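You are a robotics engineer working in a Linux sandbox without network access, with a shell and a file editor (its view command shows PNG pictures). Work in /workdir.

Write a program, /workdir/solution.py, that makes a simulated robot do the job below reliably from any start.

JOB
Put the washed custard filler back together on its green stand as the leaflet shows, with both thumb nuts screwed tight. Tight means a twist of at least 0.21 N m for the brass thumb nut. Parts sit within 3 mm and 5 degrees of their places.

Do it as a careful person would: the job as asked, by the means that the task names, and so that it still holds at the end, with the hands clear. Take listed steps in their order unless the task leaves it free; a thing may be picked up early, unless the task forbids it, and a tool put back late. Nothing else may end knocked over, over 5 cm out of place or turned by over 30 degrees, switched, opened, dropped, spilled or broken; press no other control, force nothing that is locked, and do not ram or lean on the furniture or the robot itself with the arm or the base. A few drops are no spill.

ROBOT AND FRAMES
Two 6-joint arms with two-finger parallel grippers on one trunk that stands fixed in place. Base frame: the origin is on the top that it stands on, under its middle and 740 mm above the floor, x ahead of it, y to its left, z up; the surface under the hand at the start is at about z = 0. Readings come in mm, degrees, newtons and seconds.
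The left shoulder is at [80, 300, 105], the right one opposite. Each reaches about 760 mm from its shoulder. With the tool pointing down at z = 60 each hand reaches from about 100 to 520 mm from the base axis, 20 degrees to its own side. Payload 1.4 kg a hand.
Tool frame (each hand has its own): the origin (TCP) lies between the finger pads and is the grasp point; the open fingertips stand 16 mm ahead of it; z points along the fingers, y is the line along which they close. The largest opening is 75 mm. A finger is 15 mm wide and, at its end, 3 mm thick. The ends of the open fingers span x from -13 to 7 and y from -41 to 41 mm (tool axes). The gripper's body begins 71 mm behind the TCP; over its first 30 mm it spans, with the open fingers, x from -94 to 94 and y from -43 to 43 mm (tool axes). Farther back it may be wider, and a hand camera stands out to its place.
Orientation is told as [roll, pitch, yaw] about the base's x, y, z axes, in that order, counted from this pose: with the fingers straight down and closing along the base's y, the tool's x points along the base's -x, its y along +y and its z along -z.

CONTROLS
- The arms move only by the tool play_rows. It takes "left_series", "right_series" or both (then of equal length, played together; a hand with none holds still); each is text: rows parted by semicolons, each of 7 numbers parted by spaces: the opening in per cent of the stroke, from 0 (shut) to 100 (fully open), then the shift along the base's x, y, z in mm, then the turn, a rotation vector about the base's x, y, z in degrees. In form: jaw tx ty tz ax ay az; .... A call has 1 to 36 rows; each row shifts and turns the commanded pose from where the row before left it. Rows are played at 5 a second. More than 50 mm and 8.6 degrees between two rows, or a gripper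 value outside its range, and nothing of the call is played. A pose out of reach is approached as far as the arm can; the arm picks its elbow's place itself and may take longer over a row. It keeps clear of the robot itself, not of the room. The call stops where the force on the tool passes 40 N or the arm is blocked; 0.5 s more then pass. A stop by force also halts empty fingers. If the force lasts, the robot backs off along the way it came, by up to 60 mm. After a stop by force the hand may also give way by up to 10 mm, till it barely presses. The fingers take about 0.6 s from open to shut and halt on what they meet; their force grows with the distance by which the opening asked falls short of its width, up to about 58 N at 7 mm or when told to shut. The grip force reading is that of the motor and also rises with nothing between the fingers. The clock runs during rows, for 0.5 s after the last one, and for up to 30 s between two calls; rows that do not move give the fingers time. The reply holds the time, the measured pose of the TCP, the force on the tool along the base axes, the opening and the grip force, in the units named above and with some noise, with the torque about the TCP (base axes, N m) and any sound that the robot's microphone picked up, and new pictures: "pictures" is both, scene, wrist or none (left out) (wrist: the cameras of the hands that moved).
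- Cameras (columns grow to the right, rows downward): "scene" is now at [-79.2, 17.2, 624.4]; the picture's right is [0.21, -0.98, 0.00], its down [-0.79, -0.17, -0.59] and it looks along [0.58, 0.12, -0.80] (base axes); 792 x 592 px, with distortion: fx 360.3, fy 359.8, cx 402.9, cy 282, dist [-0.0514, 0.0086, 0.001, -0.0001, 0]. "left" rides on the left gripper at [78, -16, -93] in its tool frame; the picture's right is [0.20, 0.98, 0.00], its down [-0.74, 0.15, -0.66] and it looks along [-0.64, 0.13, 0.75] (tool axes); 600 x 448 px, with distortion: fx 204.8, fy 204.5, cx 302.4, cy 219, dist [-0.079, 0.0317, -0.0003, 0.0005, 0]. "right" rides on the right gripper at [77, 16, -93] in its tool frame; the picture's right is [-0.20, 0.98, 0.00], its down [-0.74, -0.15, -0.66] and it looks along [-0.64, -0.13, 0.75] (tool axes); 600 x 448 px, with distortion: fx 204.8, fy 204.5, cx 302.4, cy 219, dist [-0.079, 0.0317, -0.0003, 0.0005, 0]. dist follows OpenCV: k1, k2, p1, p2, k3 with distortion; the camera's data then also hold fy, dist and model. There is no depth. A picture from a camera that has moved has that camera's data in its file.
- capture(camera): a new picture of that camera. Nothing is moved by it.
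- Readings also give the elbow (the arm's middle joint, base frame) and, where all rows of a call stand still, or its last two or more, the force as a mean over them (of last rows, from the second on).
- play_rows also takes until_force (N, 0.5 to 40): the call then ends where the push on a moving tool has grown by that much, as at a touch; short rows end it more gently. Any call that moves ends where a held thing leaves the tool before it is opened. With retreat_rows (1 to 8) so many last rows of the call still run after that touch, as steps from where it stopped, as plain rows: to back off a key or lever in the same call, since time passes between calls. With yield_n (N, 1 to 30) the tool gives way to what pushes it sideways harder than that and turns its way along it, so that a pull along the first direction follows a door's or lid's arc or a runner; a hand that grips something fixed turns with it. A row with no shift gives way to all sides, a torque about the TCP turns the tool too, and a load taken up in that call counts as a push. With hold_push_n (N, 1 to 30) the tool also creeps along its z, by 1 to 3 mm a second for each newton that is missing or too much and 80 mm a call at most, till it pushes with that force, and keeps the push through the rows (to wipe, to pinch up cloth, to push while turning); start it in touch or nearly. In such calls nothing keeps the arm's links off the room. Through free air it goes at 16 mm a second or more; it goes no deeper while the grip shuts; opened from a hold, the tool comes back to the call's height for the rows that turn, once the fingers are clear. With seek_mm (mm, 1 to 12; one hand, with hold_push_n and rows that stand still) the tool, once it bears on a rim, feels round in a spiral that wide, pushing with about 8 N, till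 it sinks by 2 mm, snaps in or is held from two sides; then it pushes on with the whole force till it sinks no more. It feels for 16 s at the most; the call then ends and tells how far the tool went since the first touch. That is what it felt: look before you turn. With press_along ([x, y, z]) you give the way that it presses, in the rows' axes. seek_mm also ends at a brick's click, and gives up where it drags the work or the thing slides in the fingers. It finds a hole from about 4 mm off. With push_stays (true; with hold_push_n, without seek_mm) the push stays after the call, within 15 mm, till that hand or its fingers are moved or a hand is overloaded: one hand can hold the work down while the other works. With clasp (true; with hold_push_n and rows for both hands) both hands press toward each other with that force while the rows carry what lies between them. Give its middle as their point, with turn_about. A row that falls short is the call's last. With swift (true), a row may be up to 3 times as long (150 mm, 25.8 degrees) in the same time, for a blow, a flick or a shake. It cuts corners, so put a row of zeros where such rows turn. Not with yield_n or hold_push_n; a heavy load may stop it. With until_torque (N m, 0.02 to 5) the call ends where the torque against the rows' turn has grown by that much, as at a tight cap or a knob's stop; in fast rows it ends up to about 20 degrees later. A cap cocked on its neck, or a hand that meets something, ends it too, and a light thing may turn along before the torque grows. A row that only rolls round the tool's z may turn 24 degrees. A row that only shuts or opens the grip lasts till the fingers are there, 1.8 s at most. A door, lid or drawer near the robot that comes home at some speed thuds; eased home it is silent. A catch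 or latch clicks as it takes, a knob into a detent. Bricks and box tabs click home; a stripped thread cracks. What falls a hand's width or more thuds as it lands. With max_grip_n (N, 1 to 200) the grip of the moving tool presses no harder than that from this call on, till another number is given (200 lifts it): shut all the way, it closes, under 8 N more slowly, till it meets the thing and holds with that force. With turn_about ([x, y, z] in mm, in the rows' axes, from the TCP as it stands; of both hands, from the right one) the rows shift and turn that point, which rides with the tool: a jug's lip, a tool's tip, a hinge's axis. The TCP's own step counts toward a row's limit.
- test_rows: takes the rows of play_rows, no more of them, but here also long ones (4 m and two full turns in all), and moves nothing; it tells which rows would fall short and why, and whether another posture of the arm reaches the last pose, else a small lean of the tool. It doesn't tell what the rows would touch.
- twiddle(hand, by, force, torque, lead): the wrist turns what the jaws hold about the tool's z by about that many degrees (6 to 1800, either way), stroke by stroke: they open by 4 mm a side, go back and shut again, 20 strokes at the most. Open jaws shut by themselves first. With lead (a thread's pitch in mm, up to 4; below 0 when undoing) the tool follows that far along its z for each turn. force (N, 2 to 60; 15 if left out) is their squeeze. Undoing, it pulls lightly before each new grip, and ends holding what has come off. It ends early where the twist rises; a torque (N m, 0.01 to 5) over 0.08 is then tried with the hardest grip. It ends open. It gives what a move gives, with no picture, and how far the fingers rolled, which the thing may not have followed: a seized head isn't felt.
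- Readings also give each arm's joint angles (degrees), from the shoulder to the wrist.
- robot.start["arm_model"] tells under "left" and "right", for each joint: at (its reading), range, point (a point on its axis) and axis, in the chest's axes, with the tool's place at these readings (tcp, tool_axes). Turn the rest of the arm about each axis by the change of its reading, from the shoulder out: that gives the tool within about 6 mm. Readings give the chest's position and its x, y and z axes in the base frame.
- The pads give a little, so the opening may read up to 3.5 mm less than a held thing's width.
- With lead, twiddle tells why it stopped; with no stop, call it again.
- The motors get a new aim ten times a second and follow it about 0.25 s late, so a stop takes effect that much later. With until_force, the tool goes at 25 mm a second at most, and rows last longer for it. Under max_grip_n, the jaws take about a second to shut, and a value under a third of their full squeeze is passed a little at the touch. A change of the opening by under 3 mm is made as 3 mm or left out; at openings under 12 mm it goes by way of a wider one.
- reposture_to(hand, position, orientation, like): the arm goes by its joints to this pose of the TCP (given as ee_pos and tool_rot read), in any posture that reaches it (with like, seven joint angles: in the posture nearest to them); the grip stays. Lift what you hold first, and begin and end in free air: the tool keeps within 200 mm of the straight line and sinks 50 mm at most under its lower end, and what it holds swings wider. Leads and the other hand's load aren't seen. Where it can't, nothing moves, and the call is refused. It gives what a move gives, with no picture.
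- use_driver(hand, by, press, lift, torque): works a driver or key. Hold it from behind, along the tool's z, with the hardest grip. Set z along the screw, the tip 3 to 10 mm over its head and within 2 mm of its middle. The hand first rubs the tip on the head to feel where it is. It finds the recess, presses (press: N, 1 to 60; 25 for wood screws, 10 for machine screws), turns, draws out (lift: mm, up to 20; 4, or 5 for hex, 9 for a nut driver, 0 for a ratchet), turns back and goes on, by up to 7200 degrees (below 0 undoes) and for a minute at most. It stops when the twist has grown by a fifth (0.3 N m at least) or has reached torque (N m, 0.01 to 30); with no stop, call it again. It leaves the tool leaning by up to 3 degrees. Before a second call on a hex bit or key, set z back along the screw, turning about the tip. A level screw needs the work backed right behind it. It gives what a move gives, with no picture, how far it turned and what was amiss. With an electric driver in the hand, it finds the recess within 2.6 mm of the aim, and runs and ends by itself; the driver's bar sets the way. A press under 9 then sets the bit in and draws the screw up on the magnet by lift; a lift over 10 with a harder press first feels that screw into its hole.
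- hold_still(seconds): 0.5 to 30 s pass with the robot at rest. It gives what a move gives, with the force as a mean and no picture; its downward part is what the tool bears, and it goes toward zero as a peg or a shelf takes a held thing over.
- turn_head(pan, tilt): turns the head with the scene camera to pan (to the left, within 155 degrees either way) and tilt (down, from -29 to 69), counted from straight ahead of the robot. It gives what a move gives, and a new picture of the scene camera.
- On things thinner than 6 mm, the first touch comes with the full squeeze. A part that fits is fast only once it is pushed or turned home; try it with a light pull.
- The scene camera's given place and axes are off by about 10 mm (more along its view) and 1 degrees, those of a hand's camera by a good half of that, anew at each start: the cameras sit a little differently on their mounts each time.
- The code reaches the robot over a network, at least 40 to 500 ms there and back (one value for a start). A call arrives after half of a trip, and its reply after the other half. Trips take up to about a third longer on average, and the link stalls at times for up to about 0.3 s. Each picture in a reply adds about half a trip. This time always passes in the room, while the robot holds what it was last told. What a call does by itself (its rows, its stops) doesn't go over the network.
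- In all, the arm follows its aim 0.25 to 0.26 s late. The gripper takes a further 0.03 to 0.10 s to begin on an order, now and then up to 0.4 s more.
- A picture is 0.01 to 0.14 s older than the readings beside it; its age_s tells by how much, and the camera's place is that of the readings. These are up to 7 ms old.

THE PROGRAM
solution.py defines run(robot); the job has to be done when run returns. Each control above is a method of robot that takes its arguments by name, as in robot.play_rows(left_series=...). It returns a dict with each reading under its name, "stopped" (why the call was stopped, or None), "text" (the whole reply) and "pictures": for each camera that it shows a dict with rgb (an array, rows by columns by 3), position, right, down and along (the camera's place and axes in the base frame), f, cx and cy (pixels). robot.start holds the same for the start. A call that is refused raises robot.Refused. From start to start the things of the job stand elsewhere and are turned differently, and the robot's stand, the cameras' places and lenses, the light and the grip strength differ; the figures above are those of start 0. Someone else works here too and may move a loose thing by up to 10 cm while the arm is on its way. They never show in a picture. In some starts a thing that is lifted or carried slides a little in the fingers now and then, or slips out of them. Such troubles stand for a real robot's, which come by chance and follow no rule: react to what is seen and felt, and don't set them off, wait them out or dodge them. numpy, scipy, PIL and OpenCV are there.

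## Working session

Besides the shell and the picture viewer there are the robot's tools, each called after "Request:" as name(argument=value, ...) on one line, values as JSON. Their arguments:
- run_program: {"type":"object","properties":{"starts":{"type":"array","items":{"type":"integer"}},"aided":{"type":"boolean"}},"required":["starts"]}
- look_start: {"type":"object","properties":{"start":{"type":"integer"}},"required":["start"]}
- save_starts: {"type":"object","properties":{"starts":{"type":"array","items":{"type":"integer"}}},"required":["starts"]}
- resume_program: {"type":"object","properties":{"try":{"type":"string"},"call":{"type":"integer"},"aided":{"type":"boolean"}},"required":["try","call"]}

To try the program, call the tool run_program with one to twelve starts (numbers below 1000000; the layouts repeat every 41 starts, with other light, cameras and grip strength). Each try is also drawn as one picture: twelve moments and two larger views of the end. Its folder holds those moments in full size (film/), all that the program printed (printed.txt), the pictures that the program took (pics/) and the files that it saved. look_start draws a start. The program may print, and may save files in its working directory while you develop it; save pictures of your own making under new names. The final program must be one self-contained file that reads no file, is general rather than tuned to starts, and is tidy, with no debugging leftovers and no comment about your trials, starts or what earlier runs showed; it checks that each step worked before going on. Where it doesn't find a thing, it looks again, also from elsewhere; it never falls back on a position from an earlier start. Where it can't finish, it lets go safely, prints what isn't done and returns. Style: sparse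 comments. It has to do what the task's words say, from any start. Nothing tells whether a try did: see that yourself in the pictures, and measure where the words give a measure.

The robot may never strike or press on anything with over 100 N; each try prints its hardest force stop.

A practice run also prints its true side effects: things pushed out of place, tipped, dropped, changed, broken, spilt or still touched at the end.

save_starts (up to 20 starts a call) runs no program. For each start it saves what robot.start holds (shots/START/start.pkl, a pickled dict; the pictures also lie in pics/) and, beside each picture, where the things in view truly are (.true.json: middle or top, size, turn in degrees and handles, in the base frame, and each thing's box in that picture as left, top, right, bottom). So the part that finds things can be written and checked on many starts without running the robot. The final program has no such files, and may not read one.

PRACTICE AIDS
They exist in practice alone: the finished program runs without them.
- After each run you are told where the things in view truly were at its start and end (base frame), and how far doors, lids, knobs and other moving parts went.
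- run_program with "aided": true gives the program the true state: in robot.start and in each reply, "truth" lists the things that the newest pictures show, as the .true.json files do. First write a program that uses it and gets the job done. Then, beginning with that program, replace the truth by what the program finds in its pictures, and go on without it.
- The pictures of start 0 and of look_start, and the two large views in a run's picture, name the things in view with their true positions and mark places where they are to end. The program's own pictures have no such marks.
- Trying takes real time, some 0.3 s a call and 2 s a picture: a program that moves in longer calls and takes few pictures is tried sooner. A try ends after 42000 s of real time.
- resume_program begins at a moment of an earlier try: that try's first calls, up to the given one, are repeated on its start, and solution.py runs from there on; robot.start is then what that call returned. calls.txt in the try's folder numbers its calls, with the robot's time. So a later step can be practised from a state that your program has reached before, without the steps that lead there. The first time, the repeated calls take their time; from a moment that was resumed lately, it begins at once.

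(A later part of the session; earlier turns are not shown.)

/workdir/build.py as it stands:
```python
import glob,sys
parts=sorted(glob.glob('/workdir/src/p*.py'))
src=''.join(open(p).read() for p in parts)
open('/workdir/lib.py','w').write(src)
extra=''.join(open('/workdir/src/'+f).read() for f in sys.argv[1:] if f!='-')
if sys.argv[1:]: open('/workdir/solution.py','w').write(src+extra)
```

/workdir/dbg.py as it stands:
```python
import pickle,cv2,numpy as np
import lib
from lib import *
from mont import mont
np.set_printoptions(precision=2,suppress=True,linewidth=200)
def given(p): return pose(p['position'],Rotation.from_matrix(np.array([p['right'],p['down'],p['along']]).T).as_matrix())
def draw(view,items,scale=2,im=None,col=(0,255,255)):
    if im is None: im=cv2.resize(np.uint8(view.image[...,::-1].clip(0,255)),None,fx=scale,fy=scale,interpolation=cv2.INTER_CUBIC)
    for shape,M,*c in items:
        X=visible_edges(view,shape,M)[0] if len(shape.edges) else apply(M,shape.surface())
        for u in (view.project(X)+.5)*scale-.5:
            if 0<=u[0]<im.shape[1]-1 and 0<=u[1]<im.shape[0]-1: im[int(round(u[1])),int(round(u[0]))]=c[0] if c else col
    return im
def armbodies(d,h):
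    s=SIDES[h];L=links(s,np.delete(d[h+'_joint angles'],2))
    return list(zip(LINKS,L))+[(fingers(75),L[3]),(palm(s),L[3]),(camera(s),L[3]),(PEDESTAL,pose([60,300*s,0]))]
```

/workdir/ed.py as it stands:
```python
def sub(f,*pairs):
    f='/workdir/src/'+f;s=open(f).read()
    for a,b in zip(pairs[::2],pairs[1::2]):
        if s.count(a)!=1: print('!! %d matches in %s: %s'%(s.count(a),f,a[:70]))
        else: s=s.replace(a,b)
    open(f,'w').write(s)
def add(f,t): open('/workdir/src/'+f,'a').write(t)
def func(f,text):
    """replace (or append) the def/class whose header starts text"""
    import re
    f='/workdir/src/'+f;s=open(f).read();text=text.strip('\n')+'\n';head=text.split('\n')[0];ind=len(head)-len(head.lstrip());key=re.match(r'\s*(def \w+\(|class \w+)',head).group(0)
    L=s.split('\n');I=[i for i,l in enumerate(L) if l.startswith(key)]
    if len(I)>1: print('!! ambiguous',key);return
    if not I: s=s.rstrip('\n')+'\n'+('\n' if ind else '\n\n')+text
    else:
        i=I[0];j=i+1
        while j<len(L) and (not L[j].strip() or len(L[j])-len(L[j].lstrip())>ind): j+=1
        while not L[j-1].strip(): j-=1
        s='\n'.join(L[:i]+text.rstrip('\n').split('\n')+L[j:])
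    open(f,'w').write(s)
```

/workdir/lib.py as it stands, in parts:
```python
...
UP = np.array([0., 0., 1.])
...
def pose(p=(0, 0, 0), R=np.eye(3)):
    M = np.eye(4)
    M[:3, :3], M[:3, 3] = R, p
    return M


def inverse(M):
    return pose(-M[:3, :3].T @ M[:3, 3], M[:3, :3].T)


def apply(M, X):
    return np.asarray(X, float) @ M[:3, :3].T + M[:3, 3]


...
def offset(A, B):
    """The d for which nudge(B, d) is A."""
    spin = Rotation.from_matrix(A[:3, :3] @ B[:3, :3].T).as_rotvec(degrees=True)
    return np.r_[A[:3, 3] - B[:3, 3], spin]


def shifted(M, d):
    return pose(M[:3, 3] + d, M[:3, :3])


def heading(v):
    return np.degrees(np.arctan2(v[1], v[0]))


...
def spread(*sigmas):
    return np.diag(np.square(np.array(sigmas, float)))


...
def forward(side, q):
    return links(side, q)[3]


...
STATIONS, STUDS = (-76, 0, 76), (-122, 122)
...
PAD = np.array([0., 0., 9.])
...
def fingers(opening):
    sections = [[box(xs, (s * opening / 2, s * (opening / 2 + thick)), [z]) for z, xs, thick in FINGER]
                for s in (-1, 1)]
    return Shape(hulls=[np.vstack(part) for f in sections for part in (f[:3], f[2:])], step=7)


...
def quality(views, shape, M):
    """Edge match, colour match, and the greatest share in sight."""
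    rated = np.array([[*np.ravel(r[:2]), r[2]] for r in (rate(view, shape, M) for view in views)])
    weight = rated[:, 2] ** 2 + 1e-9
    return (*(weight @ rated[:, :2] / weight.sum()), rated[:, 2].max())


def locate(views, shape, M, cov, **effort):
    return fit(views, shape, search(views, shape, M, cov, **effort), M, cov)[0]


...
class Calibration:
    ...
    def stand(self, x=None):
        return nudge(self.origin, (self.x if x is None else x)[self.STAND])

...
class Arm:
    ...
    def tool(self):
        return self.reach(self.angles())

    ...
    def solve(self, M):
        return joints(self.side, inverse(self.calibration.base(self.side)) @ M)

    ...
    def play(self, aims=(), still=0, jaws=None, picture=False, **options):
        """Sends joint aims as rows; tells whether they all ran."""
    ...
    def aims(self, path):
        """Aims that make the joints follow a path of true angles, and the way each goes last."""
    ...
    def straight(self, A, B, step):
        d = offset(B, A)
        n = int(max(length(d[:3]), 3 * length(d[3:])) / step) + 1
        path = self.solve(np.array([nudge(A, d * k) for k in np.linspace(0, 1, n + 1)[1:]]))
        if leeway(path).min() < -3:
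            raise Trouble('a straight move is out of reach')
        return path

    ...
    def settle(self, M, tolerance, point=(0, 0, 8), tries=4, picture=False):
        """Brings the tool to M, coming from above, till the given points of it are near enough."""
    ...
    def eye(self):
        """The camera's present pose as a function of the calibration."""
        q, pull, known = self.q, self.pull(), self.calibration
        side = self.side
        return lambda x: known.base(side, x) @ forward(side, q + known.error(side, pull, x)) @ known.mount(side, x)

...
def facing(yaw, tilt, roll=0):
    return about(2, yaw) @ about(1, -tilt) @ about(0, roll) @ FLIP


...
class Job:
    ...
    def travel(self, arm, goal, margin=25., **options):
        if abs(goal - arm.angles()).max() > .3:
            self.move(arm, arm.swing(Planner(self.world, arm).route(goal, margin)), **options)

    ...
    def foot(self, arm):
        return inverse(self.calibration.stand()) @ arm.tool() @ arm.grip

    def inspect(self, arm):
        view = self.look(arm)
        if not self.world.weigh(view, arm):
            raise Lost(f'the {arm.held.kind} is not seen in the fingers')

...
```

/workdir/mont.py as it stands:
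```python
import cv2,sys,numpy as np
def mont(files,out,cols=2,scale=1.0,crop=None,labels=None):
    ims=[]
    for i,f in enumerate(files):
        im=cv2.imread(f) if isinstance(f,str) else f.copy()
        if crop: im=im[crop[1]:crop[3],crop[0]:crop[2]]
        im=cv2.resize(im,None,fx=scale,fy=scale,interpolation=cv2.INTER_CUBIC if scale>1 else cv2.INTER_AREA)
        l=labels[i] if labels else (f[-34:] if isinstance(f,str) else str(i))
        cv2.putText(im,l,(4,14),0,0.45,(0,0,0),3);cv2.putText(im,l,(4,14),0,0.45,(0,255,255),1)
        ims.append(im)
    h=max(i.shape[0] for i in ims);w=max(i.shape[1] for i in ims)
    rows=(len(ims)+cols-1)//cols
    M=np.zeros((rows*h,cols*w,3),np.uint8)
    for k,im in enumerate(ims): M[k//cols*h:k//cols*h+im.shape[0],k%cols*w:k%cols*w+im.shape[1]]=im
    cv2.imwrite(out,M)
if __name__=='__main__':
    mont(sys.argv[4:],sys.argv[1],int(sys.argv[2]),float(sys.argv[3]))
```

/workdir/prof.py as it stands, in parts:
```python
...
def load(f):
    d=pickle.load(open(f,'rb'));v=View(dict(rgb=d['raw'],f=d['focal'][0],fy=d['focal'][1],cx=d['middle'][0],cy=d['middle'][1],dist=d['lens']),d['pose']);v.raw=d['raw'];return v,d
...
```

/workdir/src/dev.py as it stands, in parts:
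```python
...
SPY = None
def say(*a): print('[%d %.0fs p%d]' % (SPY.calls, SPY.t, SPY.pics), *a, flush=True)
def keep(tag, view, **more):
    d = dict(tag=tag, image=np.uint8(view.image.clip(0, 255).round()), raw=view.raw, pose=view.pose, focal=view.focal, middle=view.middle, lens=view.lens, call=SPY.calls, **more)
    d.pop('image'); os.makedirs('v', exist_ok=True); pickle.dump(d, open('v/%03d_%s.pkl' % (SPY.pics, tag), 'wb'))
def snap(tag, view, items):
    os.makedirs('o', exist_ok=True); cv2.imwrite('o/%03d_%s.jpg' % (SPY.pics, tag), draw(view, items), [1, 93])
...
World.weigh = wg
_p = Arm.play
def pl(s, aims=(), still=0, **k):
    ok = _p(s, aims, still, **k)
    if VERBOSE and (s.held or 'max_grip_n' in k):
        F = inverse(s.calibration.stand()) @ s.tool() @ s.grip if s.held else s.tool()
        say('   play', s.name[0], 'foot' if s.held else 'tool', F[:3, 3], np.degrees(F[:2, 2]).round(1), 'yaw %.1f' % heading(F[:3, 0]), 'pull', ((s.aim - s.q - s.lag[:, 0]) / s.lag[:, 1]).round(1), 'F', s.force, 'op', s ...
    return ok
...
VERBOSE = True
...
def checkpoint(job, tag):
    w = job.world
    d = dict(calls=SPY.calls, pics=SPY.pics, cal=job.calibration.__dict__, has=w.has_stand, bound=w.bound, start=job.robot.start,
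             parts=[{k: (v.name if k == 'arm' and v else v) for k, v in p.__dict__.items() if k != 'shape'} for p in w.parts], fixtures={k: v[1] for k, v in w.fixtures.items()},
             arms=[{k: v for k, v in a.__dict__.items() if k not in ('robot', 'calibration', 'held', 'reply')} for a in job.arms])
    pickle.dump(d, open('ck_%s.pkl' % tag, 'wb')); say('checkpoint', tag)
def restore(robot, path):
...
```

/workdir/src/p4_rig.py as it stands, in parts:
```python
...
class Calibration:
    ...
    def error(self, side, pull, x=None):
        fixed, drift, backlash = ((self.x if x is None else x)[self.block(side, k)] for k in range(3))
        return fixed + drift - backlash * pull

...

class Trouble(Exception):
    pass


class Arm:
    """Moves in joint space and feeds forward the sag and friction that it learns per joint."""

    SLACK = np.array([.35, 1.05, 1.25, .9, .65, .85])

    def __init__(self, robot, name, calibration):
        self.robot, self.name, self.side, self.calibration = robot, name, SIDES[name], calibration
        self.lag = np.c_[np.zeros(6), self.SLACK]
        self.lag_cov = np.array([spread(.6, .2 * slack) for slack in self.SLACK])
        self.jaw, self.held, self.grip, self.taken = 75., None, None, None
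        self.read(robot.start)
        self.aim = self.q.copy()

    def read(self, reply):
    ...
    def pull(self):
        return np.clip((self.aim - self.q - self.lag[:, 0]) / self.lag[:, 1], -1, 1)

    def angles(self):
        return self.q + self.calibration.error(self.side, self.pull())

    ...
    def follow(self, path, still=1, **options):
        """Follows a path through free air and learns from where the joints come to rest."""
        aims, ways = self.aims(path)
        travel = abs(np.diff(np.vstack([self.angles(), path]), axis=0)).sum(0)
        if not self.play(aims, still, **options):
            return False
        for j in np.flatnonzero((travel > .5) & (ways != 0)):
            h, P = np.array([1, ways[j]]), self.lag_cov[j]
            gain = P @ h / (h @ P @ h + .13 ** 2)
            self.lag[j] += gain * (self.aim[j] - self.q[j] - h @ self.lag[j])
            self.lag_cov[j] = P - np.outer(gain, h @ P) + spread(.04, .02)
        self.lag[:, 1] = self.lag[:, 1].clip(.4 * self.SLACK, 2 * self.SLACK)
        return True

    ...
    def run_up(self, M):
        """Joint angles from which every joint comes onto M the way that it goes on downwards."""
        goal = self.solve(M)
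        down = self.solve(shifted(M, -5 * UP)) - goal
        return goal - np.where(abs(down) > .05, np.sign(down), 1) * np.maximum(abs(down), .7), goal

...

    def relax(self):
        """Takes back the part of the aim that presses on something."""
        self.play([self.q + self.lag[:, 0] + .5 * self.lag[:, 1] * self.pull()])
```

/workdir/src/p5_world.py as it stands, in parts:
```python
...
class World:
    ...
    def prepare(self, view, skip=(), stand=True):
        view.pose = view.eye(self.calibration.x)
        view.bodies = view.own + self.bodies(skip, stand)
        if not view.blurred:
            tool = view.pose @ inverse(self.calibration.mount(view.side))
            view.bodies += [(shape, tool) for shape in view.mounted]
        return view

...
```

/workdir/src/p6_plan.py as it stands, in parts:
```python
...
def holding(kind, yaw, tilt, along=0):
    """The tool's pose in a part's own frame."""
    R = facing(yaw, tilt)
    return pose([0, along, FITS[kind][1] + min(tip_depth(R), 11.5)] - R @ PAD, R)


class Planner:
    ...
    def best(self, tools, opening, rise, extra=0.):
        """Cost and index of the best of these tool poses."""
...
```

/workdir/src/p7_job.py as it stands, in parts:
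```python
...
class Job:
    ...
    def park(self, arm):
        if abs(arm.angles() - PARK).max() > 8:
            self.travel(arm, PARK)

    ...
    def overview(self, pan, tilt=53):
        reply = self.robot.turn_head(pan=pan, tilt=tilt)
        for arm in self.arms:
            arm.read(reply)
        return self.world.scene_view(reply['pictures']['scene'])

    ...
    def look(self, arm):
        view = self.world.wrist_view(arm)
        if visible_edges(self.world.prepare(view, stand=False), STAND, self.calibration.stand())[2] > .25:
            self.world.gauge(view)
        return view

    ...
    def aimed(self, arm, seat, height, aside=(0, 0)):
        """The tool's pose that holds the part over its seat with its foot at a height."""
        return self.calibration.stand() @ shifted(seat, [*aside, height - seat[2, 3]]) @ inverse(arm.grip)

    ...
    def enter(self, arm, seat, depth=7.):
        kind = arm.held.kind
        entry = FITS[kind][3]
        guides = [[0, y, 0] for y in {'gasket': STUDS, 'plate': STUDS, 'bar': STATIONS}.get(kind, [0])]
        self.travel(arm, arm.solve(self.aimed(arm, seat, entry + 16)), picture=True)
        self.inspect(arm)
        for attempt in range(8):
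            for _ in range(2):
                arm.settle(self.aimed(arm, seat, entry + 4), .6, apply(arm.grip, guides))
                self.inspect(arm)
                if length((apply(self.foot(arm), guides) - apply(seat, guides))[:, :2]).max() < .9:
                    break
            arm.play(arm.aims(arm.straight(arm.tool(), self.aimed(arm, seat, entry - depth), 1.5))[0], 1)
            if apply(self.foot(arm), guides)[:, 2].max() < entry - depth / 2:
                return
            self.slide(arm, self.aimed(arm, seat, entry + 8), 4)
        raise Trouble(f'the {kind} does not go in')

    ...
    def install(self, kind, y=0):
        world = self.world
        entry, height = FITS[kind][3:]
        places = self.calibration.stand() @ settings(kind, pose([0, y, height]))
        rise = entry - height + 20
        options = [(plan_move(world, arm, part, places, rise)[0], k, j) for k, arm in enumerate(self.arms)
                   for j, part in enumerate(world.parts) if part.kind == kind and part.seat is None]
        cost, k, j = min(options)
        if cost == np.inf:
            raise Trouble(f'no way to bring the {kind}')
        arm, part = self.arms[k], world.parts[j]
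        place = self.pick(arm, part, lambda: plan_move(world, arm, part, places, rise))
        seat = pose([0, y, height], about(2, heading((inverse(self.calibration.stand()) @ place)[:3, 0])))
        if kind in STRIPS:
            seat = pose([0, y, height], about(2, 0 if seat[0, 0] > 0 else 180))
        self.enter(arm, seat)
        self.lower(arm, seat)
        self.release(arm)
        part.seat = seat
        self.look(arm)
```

```bash
cd /workdir
python - <<'E'
from ed import *
sub('src/dev.py',"""    ok = _p(s, aims, still, **k)
""","""    ok = _p(s, aims, still, **k)
    with open('plays.pkl', 'ab') as f: pickle.dump(dict(call=SPY.calls, side=s.side, aim=s.aim, q=s.q, force=s.force, moment=s.moment, lag=s.lag.copy(), held=s.held and s.held.kind, ok=ok, still=still), f)
""")
E
cat > src/x1.py <<'E'
def run(robot):
    global VERBOSE
    job = restore(robot, '/workdir/runs/026_start0/ck_y-76.pkl'); VERBOSE = False; w = job.world; cal = job.calibration
    arm = job.arms[0]
    S = cal.stand()
    R = facing(heading(S[:3, 3] - [60, 300, 0]), 11)
    at = lambda z: pose(apply(S, [0, 0, z]) - R @ [0, 0, 15.5], R)
    arm.jaw = 17
    job.travel(arm, arm.solve(at(125)), 10)
    arm.settle(at(110), .8)
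    K = np.array([1.4, 1.4, 1.4, .17, .08, .08])
    def bend(F):
        q = arm.q; P = lambda q: apply(forward(1, q), [0, 0, 15.5])
        return np.array([(P(q + .01 * e) - P(q)) @ F for e in np.eye(6)]) / np.radians(.01) / 1000 / K
    for F in ([0, 0, -5], [0, 0, -10], [3, 0, -10], [-3, 0, -10], [0, 3, -10], [0, -3, -10], [0, 0, -15], [0, 0, -20], [0, 0, -25], [0, 0, -30]):
        z = apply(inverse(S) @ arm.tool(), [0, 0, 15.5])[2]
        goal = arm.aims([arm.solve(at(z - 4))])[0][0] + bend(np.array(F))
        arm.play(np.linspace(arm.aim, goal, 5)[1:], 3)
        say(F, apply(inverse(S) @ arm.tool(), [0, 0, 15.5]), offset(arm.tool(), at(z))[3:], arm.force, arm.moment)
    arm.play(arm.aims(arm.straight(arm.tool(), at(125), 5))[0], 1, picture=True)
E
python build.py dev.py x1.py && python -c "import solution"
```

```text
Traceback (most recent call last):
  File "<stdin>", line 2, in <module>
  File "/workdir/ed.py", line 2, in sub
    f='/workdir/src/'+f;s=open(f).read()
                          ~~~~^^^
FileNotFoundError: [Errno 2] No such file or directory: '/workdir/src/src/dev.py'
```

```bash
cd /workdir && cat ed.py build.py last.sh; python - <<'E'
from ed import *
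sub('dev.py',"""    ok = _p(s, aims, still, **k)
""","""    ok = _p(s, aims, still, **k)
    with open('plays.pkl', 'ab') as f: pickle.dump(dict(call=SPY.calls, side=s.side, aim=s.aim, q=s.q, force=s.force, moment=s.moment, lag=s.lag.copy(), held=s.held and s.held.kind, ok=ok, still=still), f)
""")
E
python build.py dev.py x1.py && python -c "import solution" && grep -c plays.pkl solution.py
```

```text
def sub(f,*pairs):
    f='/workdir/src/'+f;s=open(f).read()
    for a,b in zip(pairs[::2],pairs[1::2]):
        if s.count(a)!=1: print('!! %d matches in %s: %s'%(s.count(a),f,a[:70]))
        else: s=s.replace(a,b)
    open(f,'w').write(s)
def add(f,t): open('/workdir/src/'+f,'a').write(t)
def func(f,text):
    """replace (or append) the def/class whose header starts text"""
    import re
    f='/workdir/src/'+f;s=open(f).read();text=text.strip('\n')+'\n';head=text.split('\n')[0];ind=len(head)-len(head.lstrip());key=re.match(r'\s*(def \w+\(|class \w+)',head).group(0)
    L=s.split('\n');I=[i for i,l in enumerate(L) if l.startswith(key)]
    if len(I)>1: print('!! ambiguous',key);return
    if not I: s=s.rstrip('\n')+'\n'+('\n' if ind else '\n\n')+text
    else:
        i=I[0];j=i+1
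        while j<len(L) and (not L[j].strip() or len(L[j])-len(L[j].lstrip())>ind): j+=1
        while not L[j-1].strip(): j-=1
        s='\n'.join(L[:i]+text.rstrip('\n').split('\n')+L[j:])
    open(f,'w').write(s)
import glob,sys
parts=sorted(glob.glob('/workdir/src/p*.py'))
src=''.join(open(p).read() for p in parts)
open('/workdir/lib.py','w').write(src)
extra=''.join(open('/workdir/src/'+f).read() for f in sys.argv[1:] if f!='-')
if sys.argv[1:]: open('/workdir/solution.py','w').write(src+extra)
#!/bin/bash
d=$(ls -d /workdir/runs/* | tail -1); echo $d; cat $d/printed.txt | sed 's/  */ /g; s/\[ /[/g; s/ \]/]/g; s/array//g'
1
```

Request:
resume_program(try="026_start0", call=82)

```text
start 0: the program ran to its end; ended at 313 s after 14 calls; force stops 1, the hardest at 40 N; side effects: none; picture: runs/032_start0/film.png
truly, at the start (base frame, mm): custard filler stand middle [315.0, 50.0, 84.0], turned -90.0 degrees; white nozzle middle [408.0, 368.0, 26.0], turned 17.0 degrees; white nozzle middle [209.0, 99.0, 26.0], turned -172.0 degrees; white nozzle middle [131.0, 104.0, 26.0], turned -152.0 degrees; blue gasket middle [255.0, -260.0, 18.0], turned -90.0 degrees; red valve middle [245.0, 420.0, 42.0], turned -90.0 degrees; red valve middle [245.0, 350.0, 42.0], turned -90.0 degrees; red valve middle [245.0, 280.0, 42.0], turned -90.0 degrees; amber barrel middle [355.0, 473.0, 31.0], turned 30.0 degrees; amber barrel middle [208.0, 32.0, 31.0], turned 175.0 degrees; amber barrel middle [167.0, 487.0, 31.0], turned -76.0 degrees; clamp plate middle [345.0, -260.0, 19.0], turned -90.0 degrees; wooden push bar middle [460.0, -266.0, 21.0], turned 52.0 degrees; black piston middle [490.0, -60.0, 44.0], turned -4.0 degrees; black piston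 middle [452.0, 250.0, 44.0], turned -57.0 degrees; black piston middle [461.0, 91.0, 44.0], turned 20.0 degrees
truly, at the end (base frame, mm): custard filler stand middle [315.0, 50.0, 84.0], turned -90.0 degrees; white nozzle middle [315.0, 50.0, 74.0], turned -43.0 degrees; white nozzle middle [315.0, -26.0, 74.0], turned 154.0 degrees; white nozzle middle [315.0, 126.0, 74.0], turned -122.0 degrees; blue gasket middle [315.0, 50.0, 82.0], turned -90.0 degrees; red valve middle [245.0, 280.0, 42.0], turned -90.0 degrees; amber barrel middle [208.0, 32.0, 31.0], turned 175.0 degrees; amber barrel middle [167.0, 487.0, 31.0], turned -76.0 degrees; clamp plate middle [345.0, -260.0, 19.0], turned -90.0 degrees; wooden push bar middle [460.0, -266.0, 22.0], turned 52.0 degrees; black piston middle [490.0, -60.0, 44.0], turned -4.0 degrees; black piston middle [452.0, 250.0, 44.0], turned -57.0 degrees; black piston middle [461.0, 91.0, 44.0], turned 20.0 degrees; brass thumb nut middle [181.0, -77.0, 9.0], turned 34.0 degrees; brass thumb nut middle [152.0, 31.0, 9.0], turned 9.0 degrees; leaflet middle [639.0, 50.0, 133.0], turned -90.0 degrees
[86 291s p32] [0, 0, -5] [ -1.88   0.74 106.57] [-0.15 -0.05 -0.17] [ 2.1 -1.5  5.6] [0.05 0.   0.04]
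[87 293s p32] [0, 0, -10] [ -3.75   2.   103.62] [ 0.52  0.55 -0.02] [-0.2 -0.3 13.3] [ 0.01  0.1  -0.08]
[88 295s p32] [3, 0, -10] [ -2.71   2.53 103.47] [0.68 0.35 0.12] [-2.5 -2.6 15.8] [-0.04  0.18  0.05]
[89 298s p32] [-3, 0, -10] [ -4.19   1.41 103.6 ] [-0.61  1.68  0.23] [ 3.9  0.1 17.1] [ 0.19 -0.11  0.03]
[90 300s p32] [0, 3, -10] [ -3.64   2.41 102.89] [ 1.36 -0.38 -0.29] [ 0.5 -2.6 16.1] [-0.11  0.21  0.  ]
[91 302s p32] [0, -3, -10] [ -3.37   0.91 103.04] [-1.07  1.4   0.24] [ 1.5  3.  17.3] [ 0.24 -0.09  0.04]
[92 304s p32] [0, 0, -15] [ -3.96   2.01 102.24] [0.25 0.4  0.17] [ 0.1  1.  19.1] [ 0.    0.08 -0.04]
[93 306s p32] [0, 0, -20] [-5.16  2.94 99.82] [0.21 1.05 0.28] [ 0.1 -0.4 24. ] [0.05 0.08 0.05]
[94 308s p32] !! play_rows stopped in row 5 (left hand): the force on the tool passed its limit at 40 N (the readings are from after the stop); the commanded pose is now the measured one {}
[94 308s p32] [0, 0, -25] [-3.2   1.25 99.91] [-0.16  0.62  0.27] [-0.3  0.2  5. ] [0.04 0.03 0.01]
[95 310s p32] [0, 0, -30] [-5.2   2.69 92.41] [0.76 1.63 0.26] [ 1.1  0.9 34.8] [0.1  0.03 0.05]
```

```bash
cd /workdir
cat > t1.py <<'E'
from dbg import *
import sys
def plays(f):
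    out=[]
    with open(f,'rb') as h:
        while True:
            try: out.append(pickle.load(h))
            except EOFError: return out
if __name__=='__main__':
    P=[p for p in plays('runs/032_start0/plays.pkl') if p['ok']]
    T=[];D=[]
    for p in P:
        J=np.array([offset(forward(p['side'],p['q']+.01*e),forward(p['side'],p['q']))/.01 for e in np.eye(6)])
        tau=J[:,:3]@p['force']/1000/np.radians(1)+J[:,3:]@p['moment']
        T.append(-tau);D.append(p['aim']-p['q'])
    T=np.array(T);D=np.array(D)
    for j in range(6):
        A=np.c_[D[:,j],np.ones(len(D))];c=np.linalg.lstsq(A,T[:,j],rcond=None)[0]
        print(j,c,np.std(A@c-T[:,j]).round(3),'zero at',(-c[1]/c[0]).round(2),'lag',P[0]['lag'][j]);print('   ',D[:,j],'\n   ',T[:,j])
E
python t1.py
```

```text
0 [1.01 0.07] 0.335 zero at -0.07 lag [-0.03  0.44]
    [-0.32  0.49  0.54  0.44 -0.53 -1.01  0.37 -0.38  0.44  0.41 -0.3   0.55  0.09] 
    [-0.07  0.12  0.41  0.19 -0.21 -1.23  1.03 -0.54  1.17  0.24 -0.03  0.55  0.11]
1 [1.18 1.16] 0.795 zero at -0.98 lag [-0.1   1.15]
    [-1.15 -1.55 -1.54  0.26  3.44  3.36  3.39  3.53  3.71  4.98  6.08  7.65  0.21] 
    [ 0.08 -0.14  0.22  1.8   4.37  5.19  5.61  5.27  5.71  6.34  7.89 11.5  -0.48]
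2 [1.24 0.06] 0.435 zero at -0.05 lag [0.07 1.05]
    [ 0.57  1.3   1.19  1.38  2.99  3.31  4.05  3.72  2.85  3.94  4.59  6.45 -1.58] 
    [ 1.    0.86  1.08  1.99  3.31  3.93  4.9   4.53  4.06  4.65  6.06  8.61 -1.22]
3 [0.08 0.32] 0.511 zero at -3.83 lag [-0.04  0.86]
    [-0.39 -1.02 -0.97 -0.46 -1.33 -5.41  0.88  1.16 -4.94 -1.33 -1.35 -0.84  0.57] 
    [ 0.92  0.95  0.87  0.61 -0.05 -0.06  0.61  0.49 -0.31 -0.17  0.01 -0.17 -0.83]
4 [ 0.13 -0.14] 0.141 zero at 1.07 lag [0.1  0.73]
    [ 0.78  1.06  0.92 -0.18  0.07  3.67 -4.85  4.15 -5.07  0.63 -0.29 -0.6   0.79] 
    [ 0.05 -0.05 -0.19 -0.15  0.04  0.61 -0.73  0.29 -0.8  -0.2  -0.09 -0.48 -0.01]
5 [0.09 0.02] 0.052 zero at -0.21 lag [0.05 0.58]
    [ 0.99  0.86  0.52 -0.28  0.8  -1.64  0.86 -1.01  0.88  0.52 -0.32 -0.26 -0.69] 
    [-0.01  0.05  0.09  0.    0.08 -0.2   0.15 -0.05  0.15  0.1  -0.03  0.07 -0.03]
```

```bash
cd /workdir && python - <<'E'
from ed import *
sub('p4_rig.py',"""    SLACK = np.array([.35, 1.05, 1.25, .9, .65, .85])
""","""    SLACK = np.array([.35, 1.05, 1.25, .9, .65, .85])
    STIFFNESS = np.array([1.4, 1.4, 1.4, .17, .17, .087])
""","""        return np.clip((self.aim - self.q - self.lag[:, 0]) / self.lag[:, 1], -1, 1)
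""","""        return (self.aim - self.q) / self.SLACK
""","""        aims, ways = self.aims(path)
        travel""","""        aims, ways = self.aims(path)
        sag = self.bend(path[-1])
        travel""","(self.aim[j] - self.q[j] - h @ self.lag[j])","(self.aim[j] - self.q[j] - sag[j] - h @ self.lag[j])")
func('p4_rig.py','''
    def aims(self, path, push=0., twist=0.):
        """Aims that make the joints follow a path of true angles, and the way each goes last."""
        path = np.asarray(path)
        steps = np.diff(np.vstack([self.angles(), path]), axis=0)
        ways = np.sign(steps) * (abs(steps) > .012)
        for k in range(1, len(ways)):
            ways[k] = np.where(ways[k], ways[k], ways[k - 1])
        loads = np.broadcast_arrays(push, twist, path[:, 0])[:2]
        lead = self.lag[:, 0] + self.lag[:, 1] * ways + [self.bend(*row) for row in zip(path, *loads)]
        return path - self.calibration.error(self.side, lead / self.SLACK) + lead, ways[-1]

    def bend(self, q, push=0., twist=0.):
        """How far the aims must lead to carry the load, push down (N) and twist about the vertical (N m)."""
        point, lift = pose(PAD), -push
        if self.held:
            point, lift = self.grip @ pose(self.held.shape.centre), lift + WEIGHTS.get(self.held.kind, 0)
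        if not (lift or twist):
            return np.zeros(6)
        M = forward(self.side, q) @ point
        J = np.array([offset(forward(self.side, q + .01 * e) @ point, M) for e in np.eye(6)]) / .01
        return (np.degrees(J[:, 2]) * lift / 1000 + J[:, 5] * twist) / self.STIFFNESS
''')
func('p4_rig.py','''
    def relax(self):
        """Takes back the part of the aim that presses on something."""
        rest = self.q + self.lag[:, 0] + self.bend(self.q)
        rest += np.clip(self.aim - rest, -.5 * self.lag[:, 1], .5 * self.lag[:, 1])
        self.play(np.linspace(self.aim, rest, int(abs(rest - self.aim).max() / 2) + 2)[1:])

    def shift(self, M, step=1.5, still=1, **options):
        """Moves straight to M where something may be touched on the way."""
        return self.play(self.aims(self.straight(self.tool(), M, step))[0], still, **options)
''')
sub('p4_rig.py','''class Trouble(Exception):''','''WEIGHTS = {'plate': 4., 'gasket': .6, 'bar': .6}


class Trouble(Exception):''')
add('p5_world.py','''
    def seated(self, view, part, seat, proud):
        """Where the part is in the stand's frame, if it is seen on its seat or up to so far above it."""
        self.prepare(view, [part])
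        found = []
        for height in np.arange(0, proud + 1, 5.):
            M = self.calibration.stand() @ shifted(seat, height * UP)
            M = locate([view], part.shape, M, spread(.8, .8, 3, 1, 1, .3), count=150, rounds=3)
            found.append((quality([view], part.shape, M)[0], height, M))
        edge, _, M = max(found)
        return inverse(self.calibration.stand()) @ M if edge > .33 else None
''')
func('p7_job.py','''
    def lower(self, arm, seat):
        arm.shift(self.aimed(arm, seat, seat[2, 3] + DROPS[arm.held.kind]), 3)
''')
func('p7_job.py','''
    def press(self, arm, part, seat):
        """Pushes a tight part home with the ends of the fingers."""
        stand, top = self.calibration.stand(), part.shape.high[2]
        arm.jaw = 17
        tools = np.array([stand @ part.seat @ pose([0, 0, top]) @ pose(R=facing(yaw, tilt)) @ pose([-4, 0, -15.5])
                          for tilt in TILTS[:3] for yaw in range(0, 360, 15)])
        M = tools[Planner(self.world, arm, [part]).best(tools, 17, 20, np.repeat(TILTS[:3], 24))[1]]
        self.travel(arm, arm.run_up(shifted(M, 12 * UP))[0], 8)
        arm.settle(shifted(M, 3 * UP), .8, tries=2)
        home = shifted(M, (seat[2, 3] - part.seat[2, 3]) * UP)
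        for before, force in zip(PUSHES, PUSHES[1:]):
            path = np.tile(arm.solve(home), (8, 1))
            ran = arm.play(arm.aims(path, np.linspace(before, force, 8))[0], 2)
            say('press', force, offset(arm.tool(), home), arm.force)
            if not ran or arm.tool()[2, 3] < home[2, 3] - .5:
                break
        arm.relax()
        arm.shift(shifted(home, 35 * UP), 6, picture=True)
''')
sub('p7_job.py',"""        part.seat = seat
        self.look(arm)
""","""        part.seat = seat
        self.verify(arm, part, seat)

    def verify(self, arm, part, seat):
        found = self.world.seated(self.look(arm), part, seat, 25)
        say('seated', part.kind, None if found is None else offset(found, seat))
        if found is not None and found[2, 3] > seat[2, 3] + 1.8 and part.kind == 'nozzle':
            part.seat = found
            self.press(arm, part, seat)
            part.seat = seat
            say('seated', offset(self.world.seated(self.look(arm), part, seat, 25), seat))
""","arm.play(arm.aims(arm.straight(arm.tool(), self.aimed(arm, seat, entry - depth), 1.5))[0], 1)","arm.shift(self.aimed(arm, seat, entry - depth))")
sub('p6_plan.py',"TILTS =","""DROPS = {'gasket': 5, 'nozzle': 25, 'valve': 2, 'barrel': 0, 'plate': -1, 'nut': 14, 'piston': 2, 'bar': 0}
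PUSHES = (0, 8, 14, 19, 23, 27, 30)
TILTS =""")
sub('dev.py',"""_p = Arm.play
""","""_se = World.seated
def se(s, view, part, seat, proud):
    r = _se(s, view, part, seat, proud); M = s.calibration.stand() @ (seat if r is None else r)
    if VERBOSE: say('   q', np.array(quality([view], part.shape, M)))
    snap('seat', view, [(part.shape, M, (0, 255, 255))]); keep('seat_' + part.kind, view, M=M, S=s.calibration.stand()); return r
World.seated = se
_p = Arm.play
""","((s.aim - s.q - s.lag[:, 0]) / s.lag[:, 1]).round(1)","s.pull().round(1)")
E
cat > src/x1.py <<'E'
def run(robot):
    global VERBOSE
    job = restore(robot, '/workdir/runs/026_start0/ck_y-76.pkl'); VERBOSE = False; w = job.world; cal = job.calibration
    arm = job.arms[0]; part = [p for p in w.parts if p.kind == 'nozzle' and p.seat is not None and abs(p.seat[1, 3]) < 5][0]
    job.travel(arm, arm.solve(cal.stand() @ pose([0, 0, 80]) @ holding('nozzle', -45, 10)), picture=True)
    job.verify(arm, part, part.seat); checkpoint(job, 'nozzle')
    for kind, ys in (('valve', STATIONS), ('barrel', STATIONS), ('plate', [0])):
        for y in ys:
            VERBOSE = kind == 'plate'
            job.install(kind, y)
        checkpoint(job, kind)
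    job.park(job.arms[0]); job.park(job.arms[1]); job.overview(8)
E
python build.py dev.py x1.py && python -c "import solution"
```

```text
(no output)
```

Request:
resume_program(try="026_start0", call=82)

```text
start 0: the program crashed; ended at 622 s after 127 calls; force stops 0; side effects: none; picture: runs/033_start0/film.png
truly, at the start (base frame, mm): custard filler stand middle [315.0, 50.0, 84.0], turned -90.0 degrees; white nozzle middle [408.0, 368.0, 26.0], turned 17.0 degrees; white nozzle middle [209.0, 99.0, 26.0], turned -172.0 degrees; white nozzle middle [131.0, 104.0, 26.0], turned -152.0 degrees; blue gasket middle [255.0, -260.0, 18.0], turned -90.0 degrees; red valve middle [245.0, 420.0, 42.0], turned -90.0 degrees; red valve middle [245.0, 350.0, 42.0], turned -90.0 degrees; red valve middle [245.0, 280.0, 42.0], turned -90.0 degrees; amber barrel middle [355.0, 473.0, 31.0], turned 30.0 degrees; amber barrel middle [208.0, 32.0, 31.0], turned 175.0 degrees; amber barrel middle [167.0, 487.0, 31.0], turned -76.0 degrees; clamp plate middle [345.0, -260.0, 19.0], turned -90.0 degrees; wooden push bar middle [460.0, -266.0, 21.0], turned 52.0 degrees; black piston middle [490.0, -60.0, 44.0], turned -4.0 degrees; black piston middle [452.0, 250.0, 44.0], turned -57.0 degrees; black piston middle [461.0, 91.0, 44.0], turned 20.0 degrees
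truly, at the end (base frame, mm): custard filler stand middle [315.0, 50.0, 84.0], turned -90.0 degrees; blue gasket middle [315.0, 50.0, 82.0], turned -90.0 degrees; red valve middle [471.0, -40.0, 9.0], turned -33.0 degrees; amber barrel middle [315.0, 51.0, 115.0], turned -45.0 degrees; amber barrel middle [314.0, -25.0, 115.0], turned 174.0 degrees; amber barrel middle [314.0, 127.0, 115.0], turned -120.0 degrees; clamp plate middle [345.0, -260.0, 19.0], turned -90.0 degrees; wooden push bar middle [460.0, -266.0, 22.0], turned 52.0 degrees; black piston middle [490.0, -60.0, 44.0], turned -4.0 degrees; black piston middle [452.0, 250.0, 44.0], turned -57.0 degrees; black piston middle [461.0, 91.0, 44.0], turned 20.0 degrees; brass thumb nut middle [181.0, -77.0, 9.0], turned 34.0 degrees; brass thumb nut middle [152.0, 31.0, 9.0], turned 9.0 degrees; leaflet middle [639.0, 50.0, 133.0], turned -90.0 degrees
[83 284s p33] seated nozzle [-0.43 -0.07  5.72  0.73  0.45  0.  ]
[86 292s p33] press 8 [-1.36 -0.42  6.51 -0.67 -1.13 -0.26] [ 1.5 -1.6 11. ]
[87 294s p33] press 14 [-2.32  0.4   4.88  0.08  0.86 -0.25] [-2.8  2.2 14.7]
[88 297s p33] press 19 [-2.22  0.04  1.59 -0.34 -0.55 -0.28] [ 0.1 -1.1 17.2]
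[89 300s p33] press 23 [-1.94 -0.36  0.49  0.44  1.17 -0.37] [-1.4 -0.5 22.1]
[90 303s p33] press 27 [-2.51 -0.18 -0.06 -0.58  0.15 -0.32] [-1.4 -0.5 23.7]
[91 306s p33] press 30 [-3.18  0.44 -4.42  1.06  1.69 -0.31] [-2.1 -1.3 27.3]
[93 309s p34] seated [-0.81  0.41  1.76 -0.24 -0.53 -0.  ]
[93 309s p34] checkpoint nozzle
[111 357s p39] seated valve [ 0.91 -0.13 13.26 -0.13  0.38  0.  ]
[130 406s p44] seated valve [-0.3  -0.19 -3.31  0.16 -0.29 -0.  ]
[148 454s p49] seated valve [-0.36  0.34 -5.04 -0.31 -0.31 -0.  ]
[148 454s p49] checkpoint valve
[170 511s p55] seated barrel [ 0.06  0.46 -0.42 -0.12 -0.36 -0.  ]
[191 569s p61] seated barrel [ 0.09  0.73 -0.15 -0.04 -0.09 -0.  ]
[209 622s p66] seated barrel [-1.11  1.37  0.86 -0.29 -0.49 -0.  ]
[209 622s p66] checkpoint barrel
[209 622s p66] plan left plate [ 340. -263.] cost inf  0.0s
[209 622s p66] plan right plate [ 340. -263.] cost inf  0.0s
Traceback (most recent call last):
  File "solution.py", line 1528, in run
    job.install(kind, y)
    ~~~~~~~~~~~^^^^^^^^^
  File "solution.py", line 1384, in install
    raise Trouble(f'no way to bring the {kind}')
<run_path>.Trouble: no way to bring the plate
```

```bash
cd /workdir && ls runs/033_start0/o | tr '\n' ' ' | cut -c1-900; python - <<'E'
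import glob
from mont import mont
d='runs/033_start0/o/'
fs=sorted(f for f in glob.glob(d+'*') if 'stand' not in f and 34<=int(f[len(d):len(d)+3])<=49)
print(len(fs));mont(fs[:16],'/tmp/m.png',4,.9,(270,170,670,500))
E
```

```text
033_seat.jpg 033_stand.jpg 034_seat.jpg 034_stand.jpg 035_valve.jpg 036_valve.jpg 037_held.jpg 038_held.jpg 039_seat.jpg 039_stand.jpg 040_stand.jpg 040_valve.jpg 041_stand.jpg 041_valve.jpg 042_held.jpg 042_stand.jpg 043_held.jpg 043_stand.jpg 044_seat.jpg 044_stand.jpg 045_valve.jpg 046_valve.jpg 047_held.jpg 047_stand.jpg 048_held.jpg 048_stand.jpg 049_seat.jpg 049_stand.jpg 050_barrel.jpg 050_stand.jpg 051_barrel.jpg 051_stand.jpg 052_held.jpg 053_held.jpg 054_held.jpg 055_seat.jpg 055_stand.jpg 056_barrel.jpg 057_barrel.jpg 058_held.jpg 058_stand.jpg 059_held.jpg 059_stand.jpg 060_held.jpg 060_stand.jpg 061_seat.jpg 061_stand.jpg 062_barrel.jpg 063_barrel.jpg 064_held.jpg 064_stand.jpg 065_held.jpg 065_stand.jpg 066_seat.jpg 066_stand.jpg 
16
```

View /tmp/m.png

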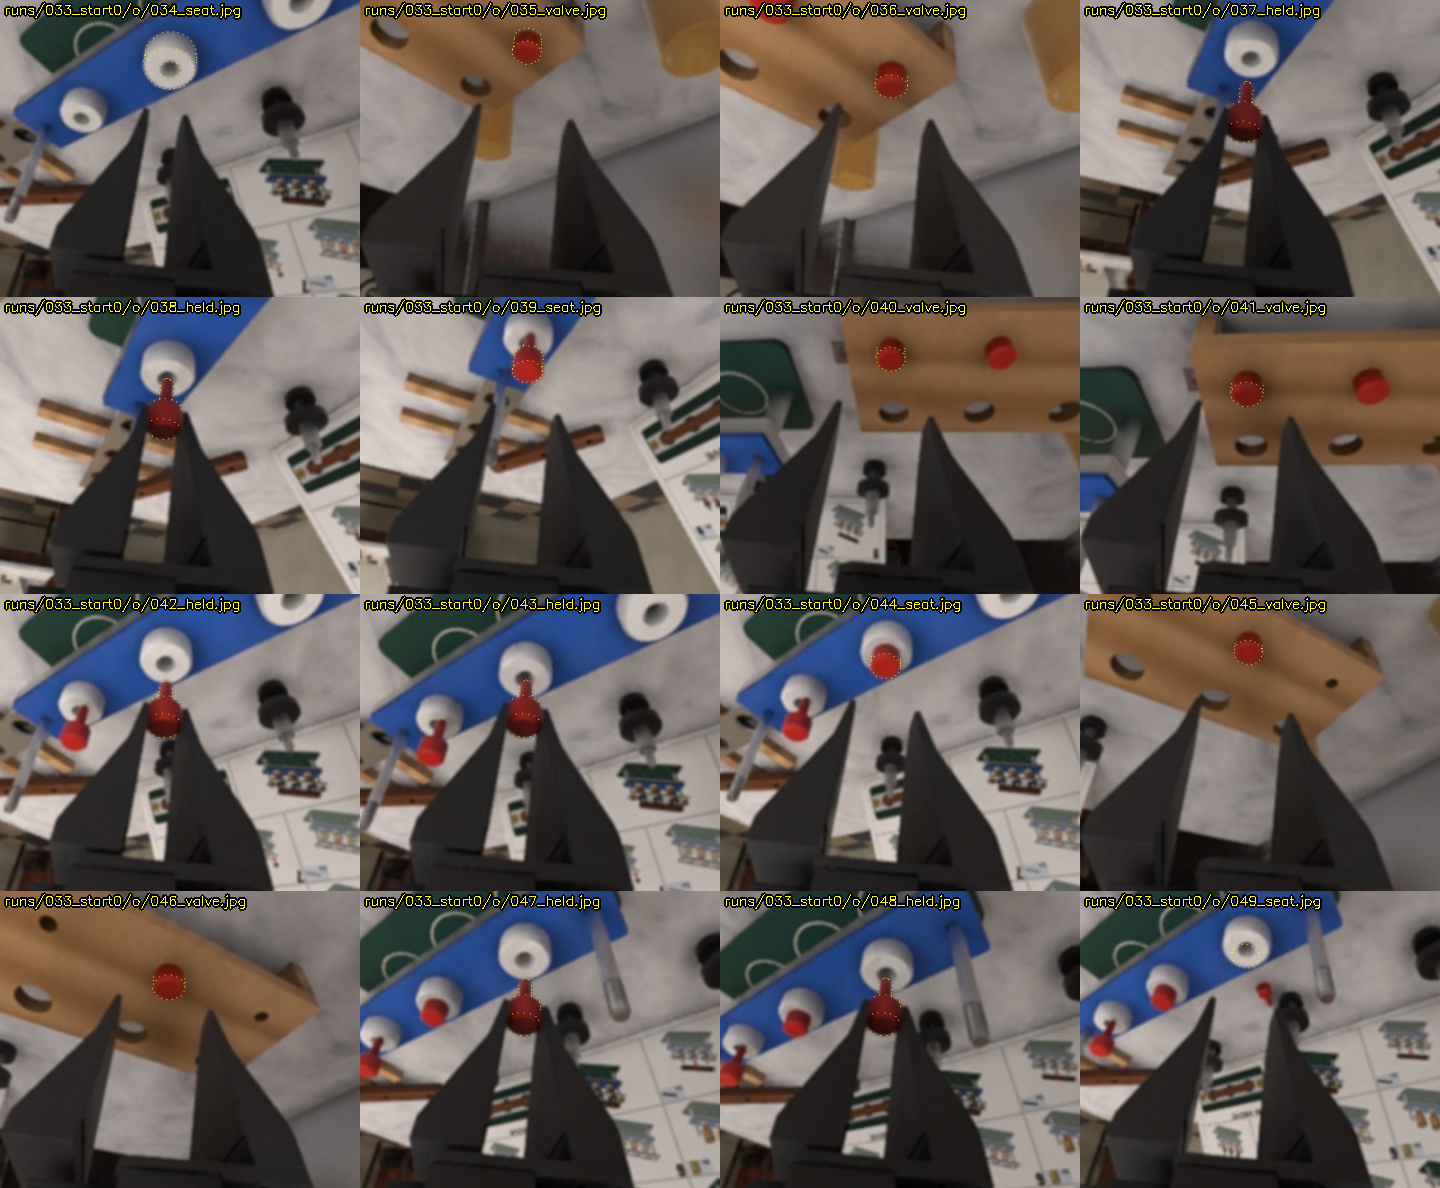

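```bash
cd /workdir
cat > src/x1.py <<'E'
def run(robot):
    global VERBOSE
    job = restore(robot, '/workdir/runs/033_start0/ck_nozzle.pkl'); VERBOSE = False; w = job.world; cal = job.calibration
    def lower(arm, seat):
        for z in range(89, 70, -3):
            arm.shift(job.aimed(arm, seat, z)); say('z', z, job.foot(arm)[:3, 3], arm.force, arm.opening)
        job.inspect(arm); say('insp', job.foot(arm)[:3, 3], np.degrees(job.foot(arm)[:2, 2]))
    def enter(arm, seat, e=job.enter):
        e(arm, seat); say('entered', job.foot(arm)[:3, 3], np.degrees(job.foot(arm)[:2, 2]), arm.force, 'grip', arm.grip[:3, 3]); checkpoint(job, 'in%d' % seat[1, 3])
    job.lower, job.enter = lower, enter
    for y in STATIONS:
        job.install('valve', y)
        say([(t['centre'], t['tilt']) for t in job.arms[0].reply['truth'] if 'valve' in t['name']])
E
python build.py dev.py x1.py && python -c "import solution"
```

```text
(no output)
```

Request:
resume_program(try="033_start0", call=93, aided=true)

```text
start 0: the program ran to its end; ended at 507 s after 81 calls; force stops 0; side effects: none; picture: runs/034_start0/film.png
truly, at the start (base frame, mm): custard filler stand middle [315.0, 50.0, 84.0], turned -90.0 degrees; white nozzle middle [408.0, 368.0, 26.0], turned 17.0 degrees; white nozzle middle [209.0, 99.0, 26.0], turned -172.0 degrees; white nozzle middle [131.0, 104.0, 26.0], turned -152.0 degrees; blue gasket middle [255.0, -260.0, 18.0], turned -90.0 degrees; red valve middle [245.0, 420.0, 42.0], turned -90.0 degrees; red valve middle [245.0, 350.0, 42.0], turned -90.0 degrees; red valve middle [245.0, 280.0, 42.0], turned -90.0 degrees; amber barrel middle [355.0, 473.0, 31.0], turned 30.0 degrees; amber barrel middle [208.0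, 32.0, 31.0], turned 175.0 degrees; amber barrel middle [167.0, 487.0, 31.0], turned -76.0 degrees; clamp plate middle [345.0, -260.0, 19.0], turned -90.0 degrees; wooden push bar middle [460.0, -266.0, 21.0], turned 52.0 degrees; black piston middle [490.0, -60.0, 44.0], turned -4.0 degrees; black piston middle [452.0, 250.0, 44.0], turned -57.0 degrees; black piston middle [461.0, 91.0, 44.0], turned 20.0 degrees
truly, at the end (base frame, mm): custard filler stand middle [315.0, 50.0, 84.0], turned -90.0 degrees; white nozzle middle [315.0, 50.0, 74.0], turned -43.0 degrees; white nozzle middle [315.0, -26.0, 74.0], turned 154.0 degrees; white nozzle middle [315.0, 126.0, 74.0], turned -122.0 degrees; blue gasket middle [315.0, 50.0, 82.0], turned -90.0 degrees; red valve middle [316.0, -25.0, 95.0], turned 164.0 degrees; red valve middle [315.0, 127.0, 95.0], turned -150.0 degrees; red valve middle [314.0, 50.0, 95.0], turned -118.0 degrees; amber barrel middle [355.0, 473.0, 31.0], turned 30.0 degrees; amber barrel middle [208.0, 32.0, 31.0], turned 175.0 degrees; amber barrel middle [167.0, 487.0, 31.0], turned -76.0 degrees; clamp plate middle [345.0, -260.0, 19.0], turned -90.0 degrees; wooden push bar middle [460.0, -266.0, 22.0], turned 52.0 degrees; black piston middle [490.0, -60.0, 44.0], turned -4.0 degrees; black piston middle [452.0, 250.0, 44.0], turned -57.0 degrees; black piston middle [461.0, 91.0, 44.0], turned 20.0 degrees
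[106 348s p38] entered [ -0.43 -76.53  94.52] [-0.35  0.43] [-0.8 -0.3  1.3] grip [ 7.99 -0.07 40.18]
[106 348s p38] checkpoint in-76
[107 350s p38] z 89 [  0.67 -76.76  88.78] [-0.4  0.   0.8] 16.7
[108 351s p38] z 86 [  1.05 -76.26  88.89] [ 0.3  0.6 -0.4] 16.7
[109 353s p38] z 83 [  0.98 -76.41  82.17] [0.  0.4 0.4] 16.7
[110 354s p38] z 80 [  0.06 -76.77  79.5 ] [-0.6  1.7 -0.2] 16.7
[111 356s p38] z 77 [  0.76 -76.91  78.43] [-1.5  0.  -0.3] 16.7
[112 357s p38] z 74 [  1.76 -76.5   77.78] [0.7 1.3 4.6] 16.7
[113 359s p38] z 71 [  1.98 -76.04  76.26] [ 1.5 -2.4  3.3] 16.7
[114 360s p39] insp [  1.82 -75.88  68.73] [-2.11  5.6 ]
[117 365s p40] seated valve [ 0.28  0.12 -2.13 -0.18  0.17  0.  ]
[117 365s p40] [([316.0, -25.0, 95.0], 0), ([245.0, 280.0, 42.0], 0)]
[136 422s p45] entered [-2.14  1.35 91.87] [ 0.27 -0.13] [ 1.6 -1.4  0.9] grip [11.38 -0.53 39.08]
[136 422s p45] checkpoint in0
[137 424s p45] z 89 [-2.51  2.21 86.27] [-0.7  0.3  2.7] 16.7
[138 425s p45] z 86 [-2.15  2.4  85.72] [-2.2  1.7 -0.5] 16.7
[139 427s p45] z 83 [-2.63  1.8  84.69] [-0.9  0.3  7.2] 16.7
[140 429s p45] z 80 [-2.71  1.47 84.59] [-0.8 -0.1  9.5] 16.7
[141 431s p45] z 77 [-2.14  1.02 84.16] [-1.3  0.  10.8] 16.7
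[142 433s p45] z 74 [-1.5   0.73 84.1 ] [-1.5  1.8 10.4] 16.7
[143 436s p45] z 71 [-0.64 -0.78 82.21] [-3.   1.   9.5] 16.7
[144 437s p46] insp [ 1.19 -2.43 81.85] [-5.95  6.64]
[147 442s p47] seated valve [ 0.01 -0.07 -2.8   0.08 -0.04  0.  ]
[147 442s p47] [([316.0, -25.0, 95.0], 0), ([314.0, 50.0, 95.0], 0)]
[163 490s p51] entered [ 0.79 76.41 92.1 ] [0.15 0.01] [ 2.4 -2.   1.2] grip [ 3.66 -0.15 41.48]
[163 490s p51] checkpoint in76
[164 491s p51] z 89 [ 0.71 75.17 90.1 ] [ 2.7 -0.4  1. ] 16.7
[165 493s p51] z 86 [ 1.38 75.54 85.57] [-0.5 -0.1  0.9] 16.7
[166 494s p51] z 83 [ 0.91 75.23 83.47] [ 2.8 -1.1  0.2] 16.7
[167 496s p51] z 80 [ 1.43 75.77 80.23] [ 2.  -2.4 -0.6] 16.7
[168 497s p51] z 77 [ 1.06 75.61 76.64] [ 2.9 -0.9  1.9] 16.7
[169 499s p51] z 74 [ 0.95 75.33 74.18] [0.  0.  4.1] 16.7
[170 500s p51] z 71 [ 1.59 76.01 74.13] [0.7 0.4 3.3] 16.7
[171 501s p52] insp [ 0.43 76.65 74.23] [ 0.55 -0.63]
[174 506s p53] seated valve [ 0.1   0.16 -2.89 -0.08  0.24  0.  ]
[174 506s p53] [([316.0, -25.0, 95.0], 0), ([315.0, 127.0, 95.0], 0), ([314.0, 50.0, 95.0], 0)]
```

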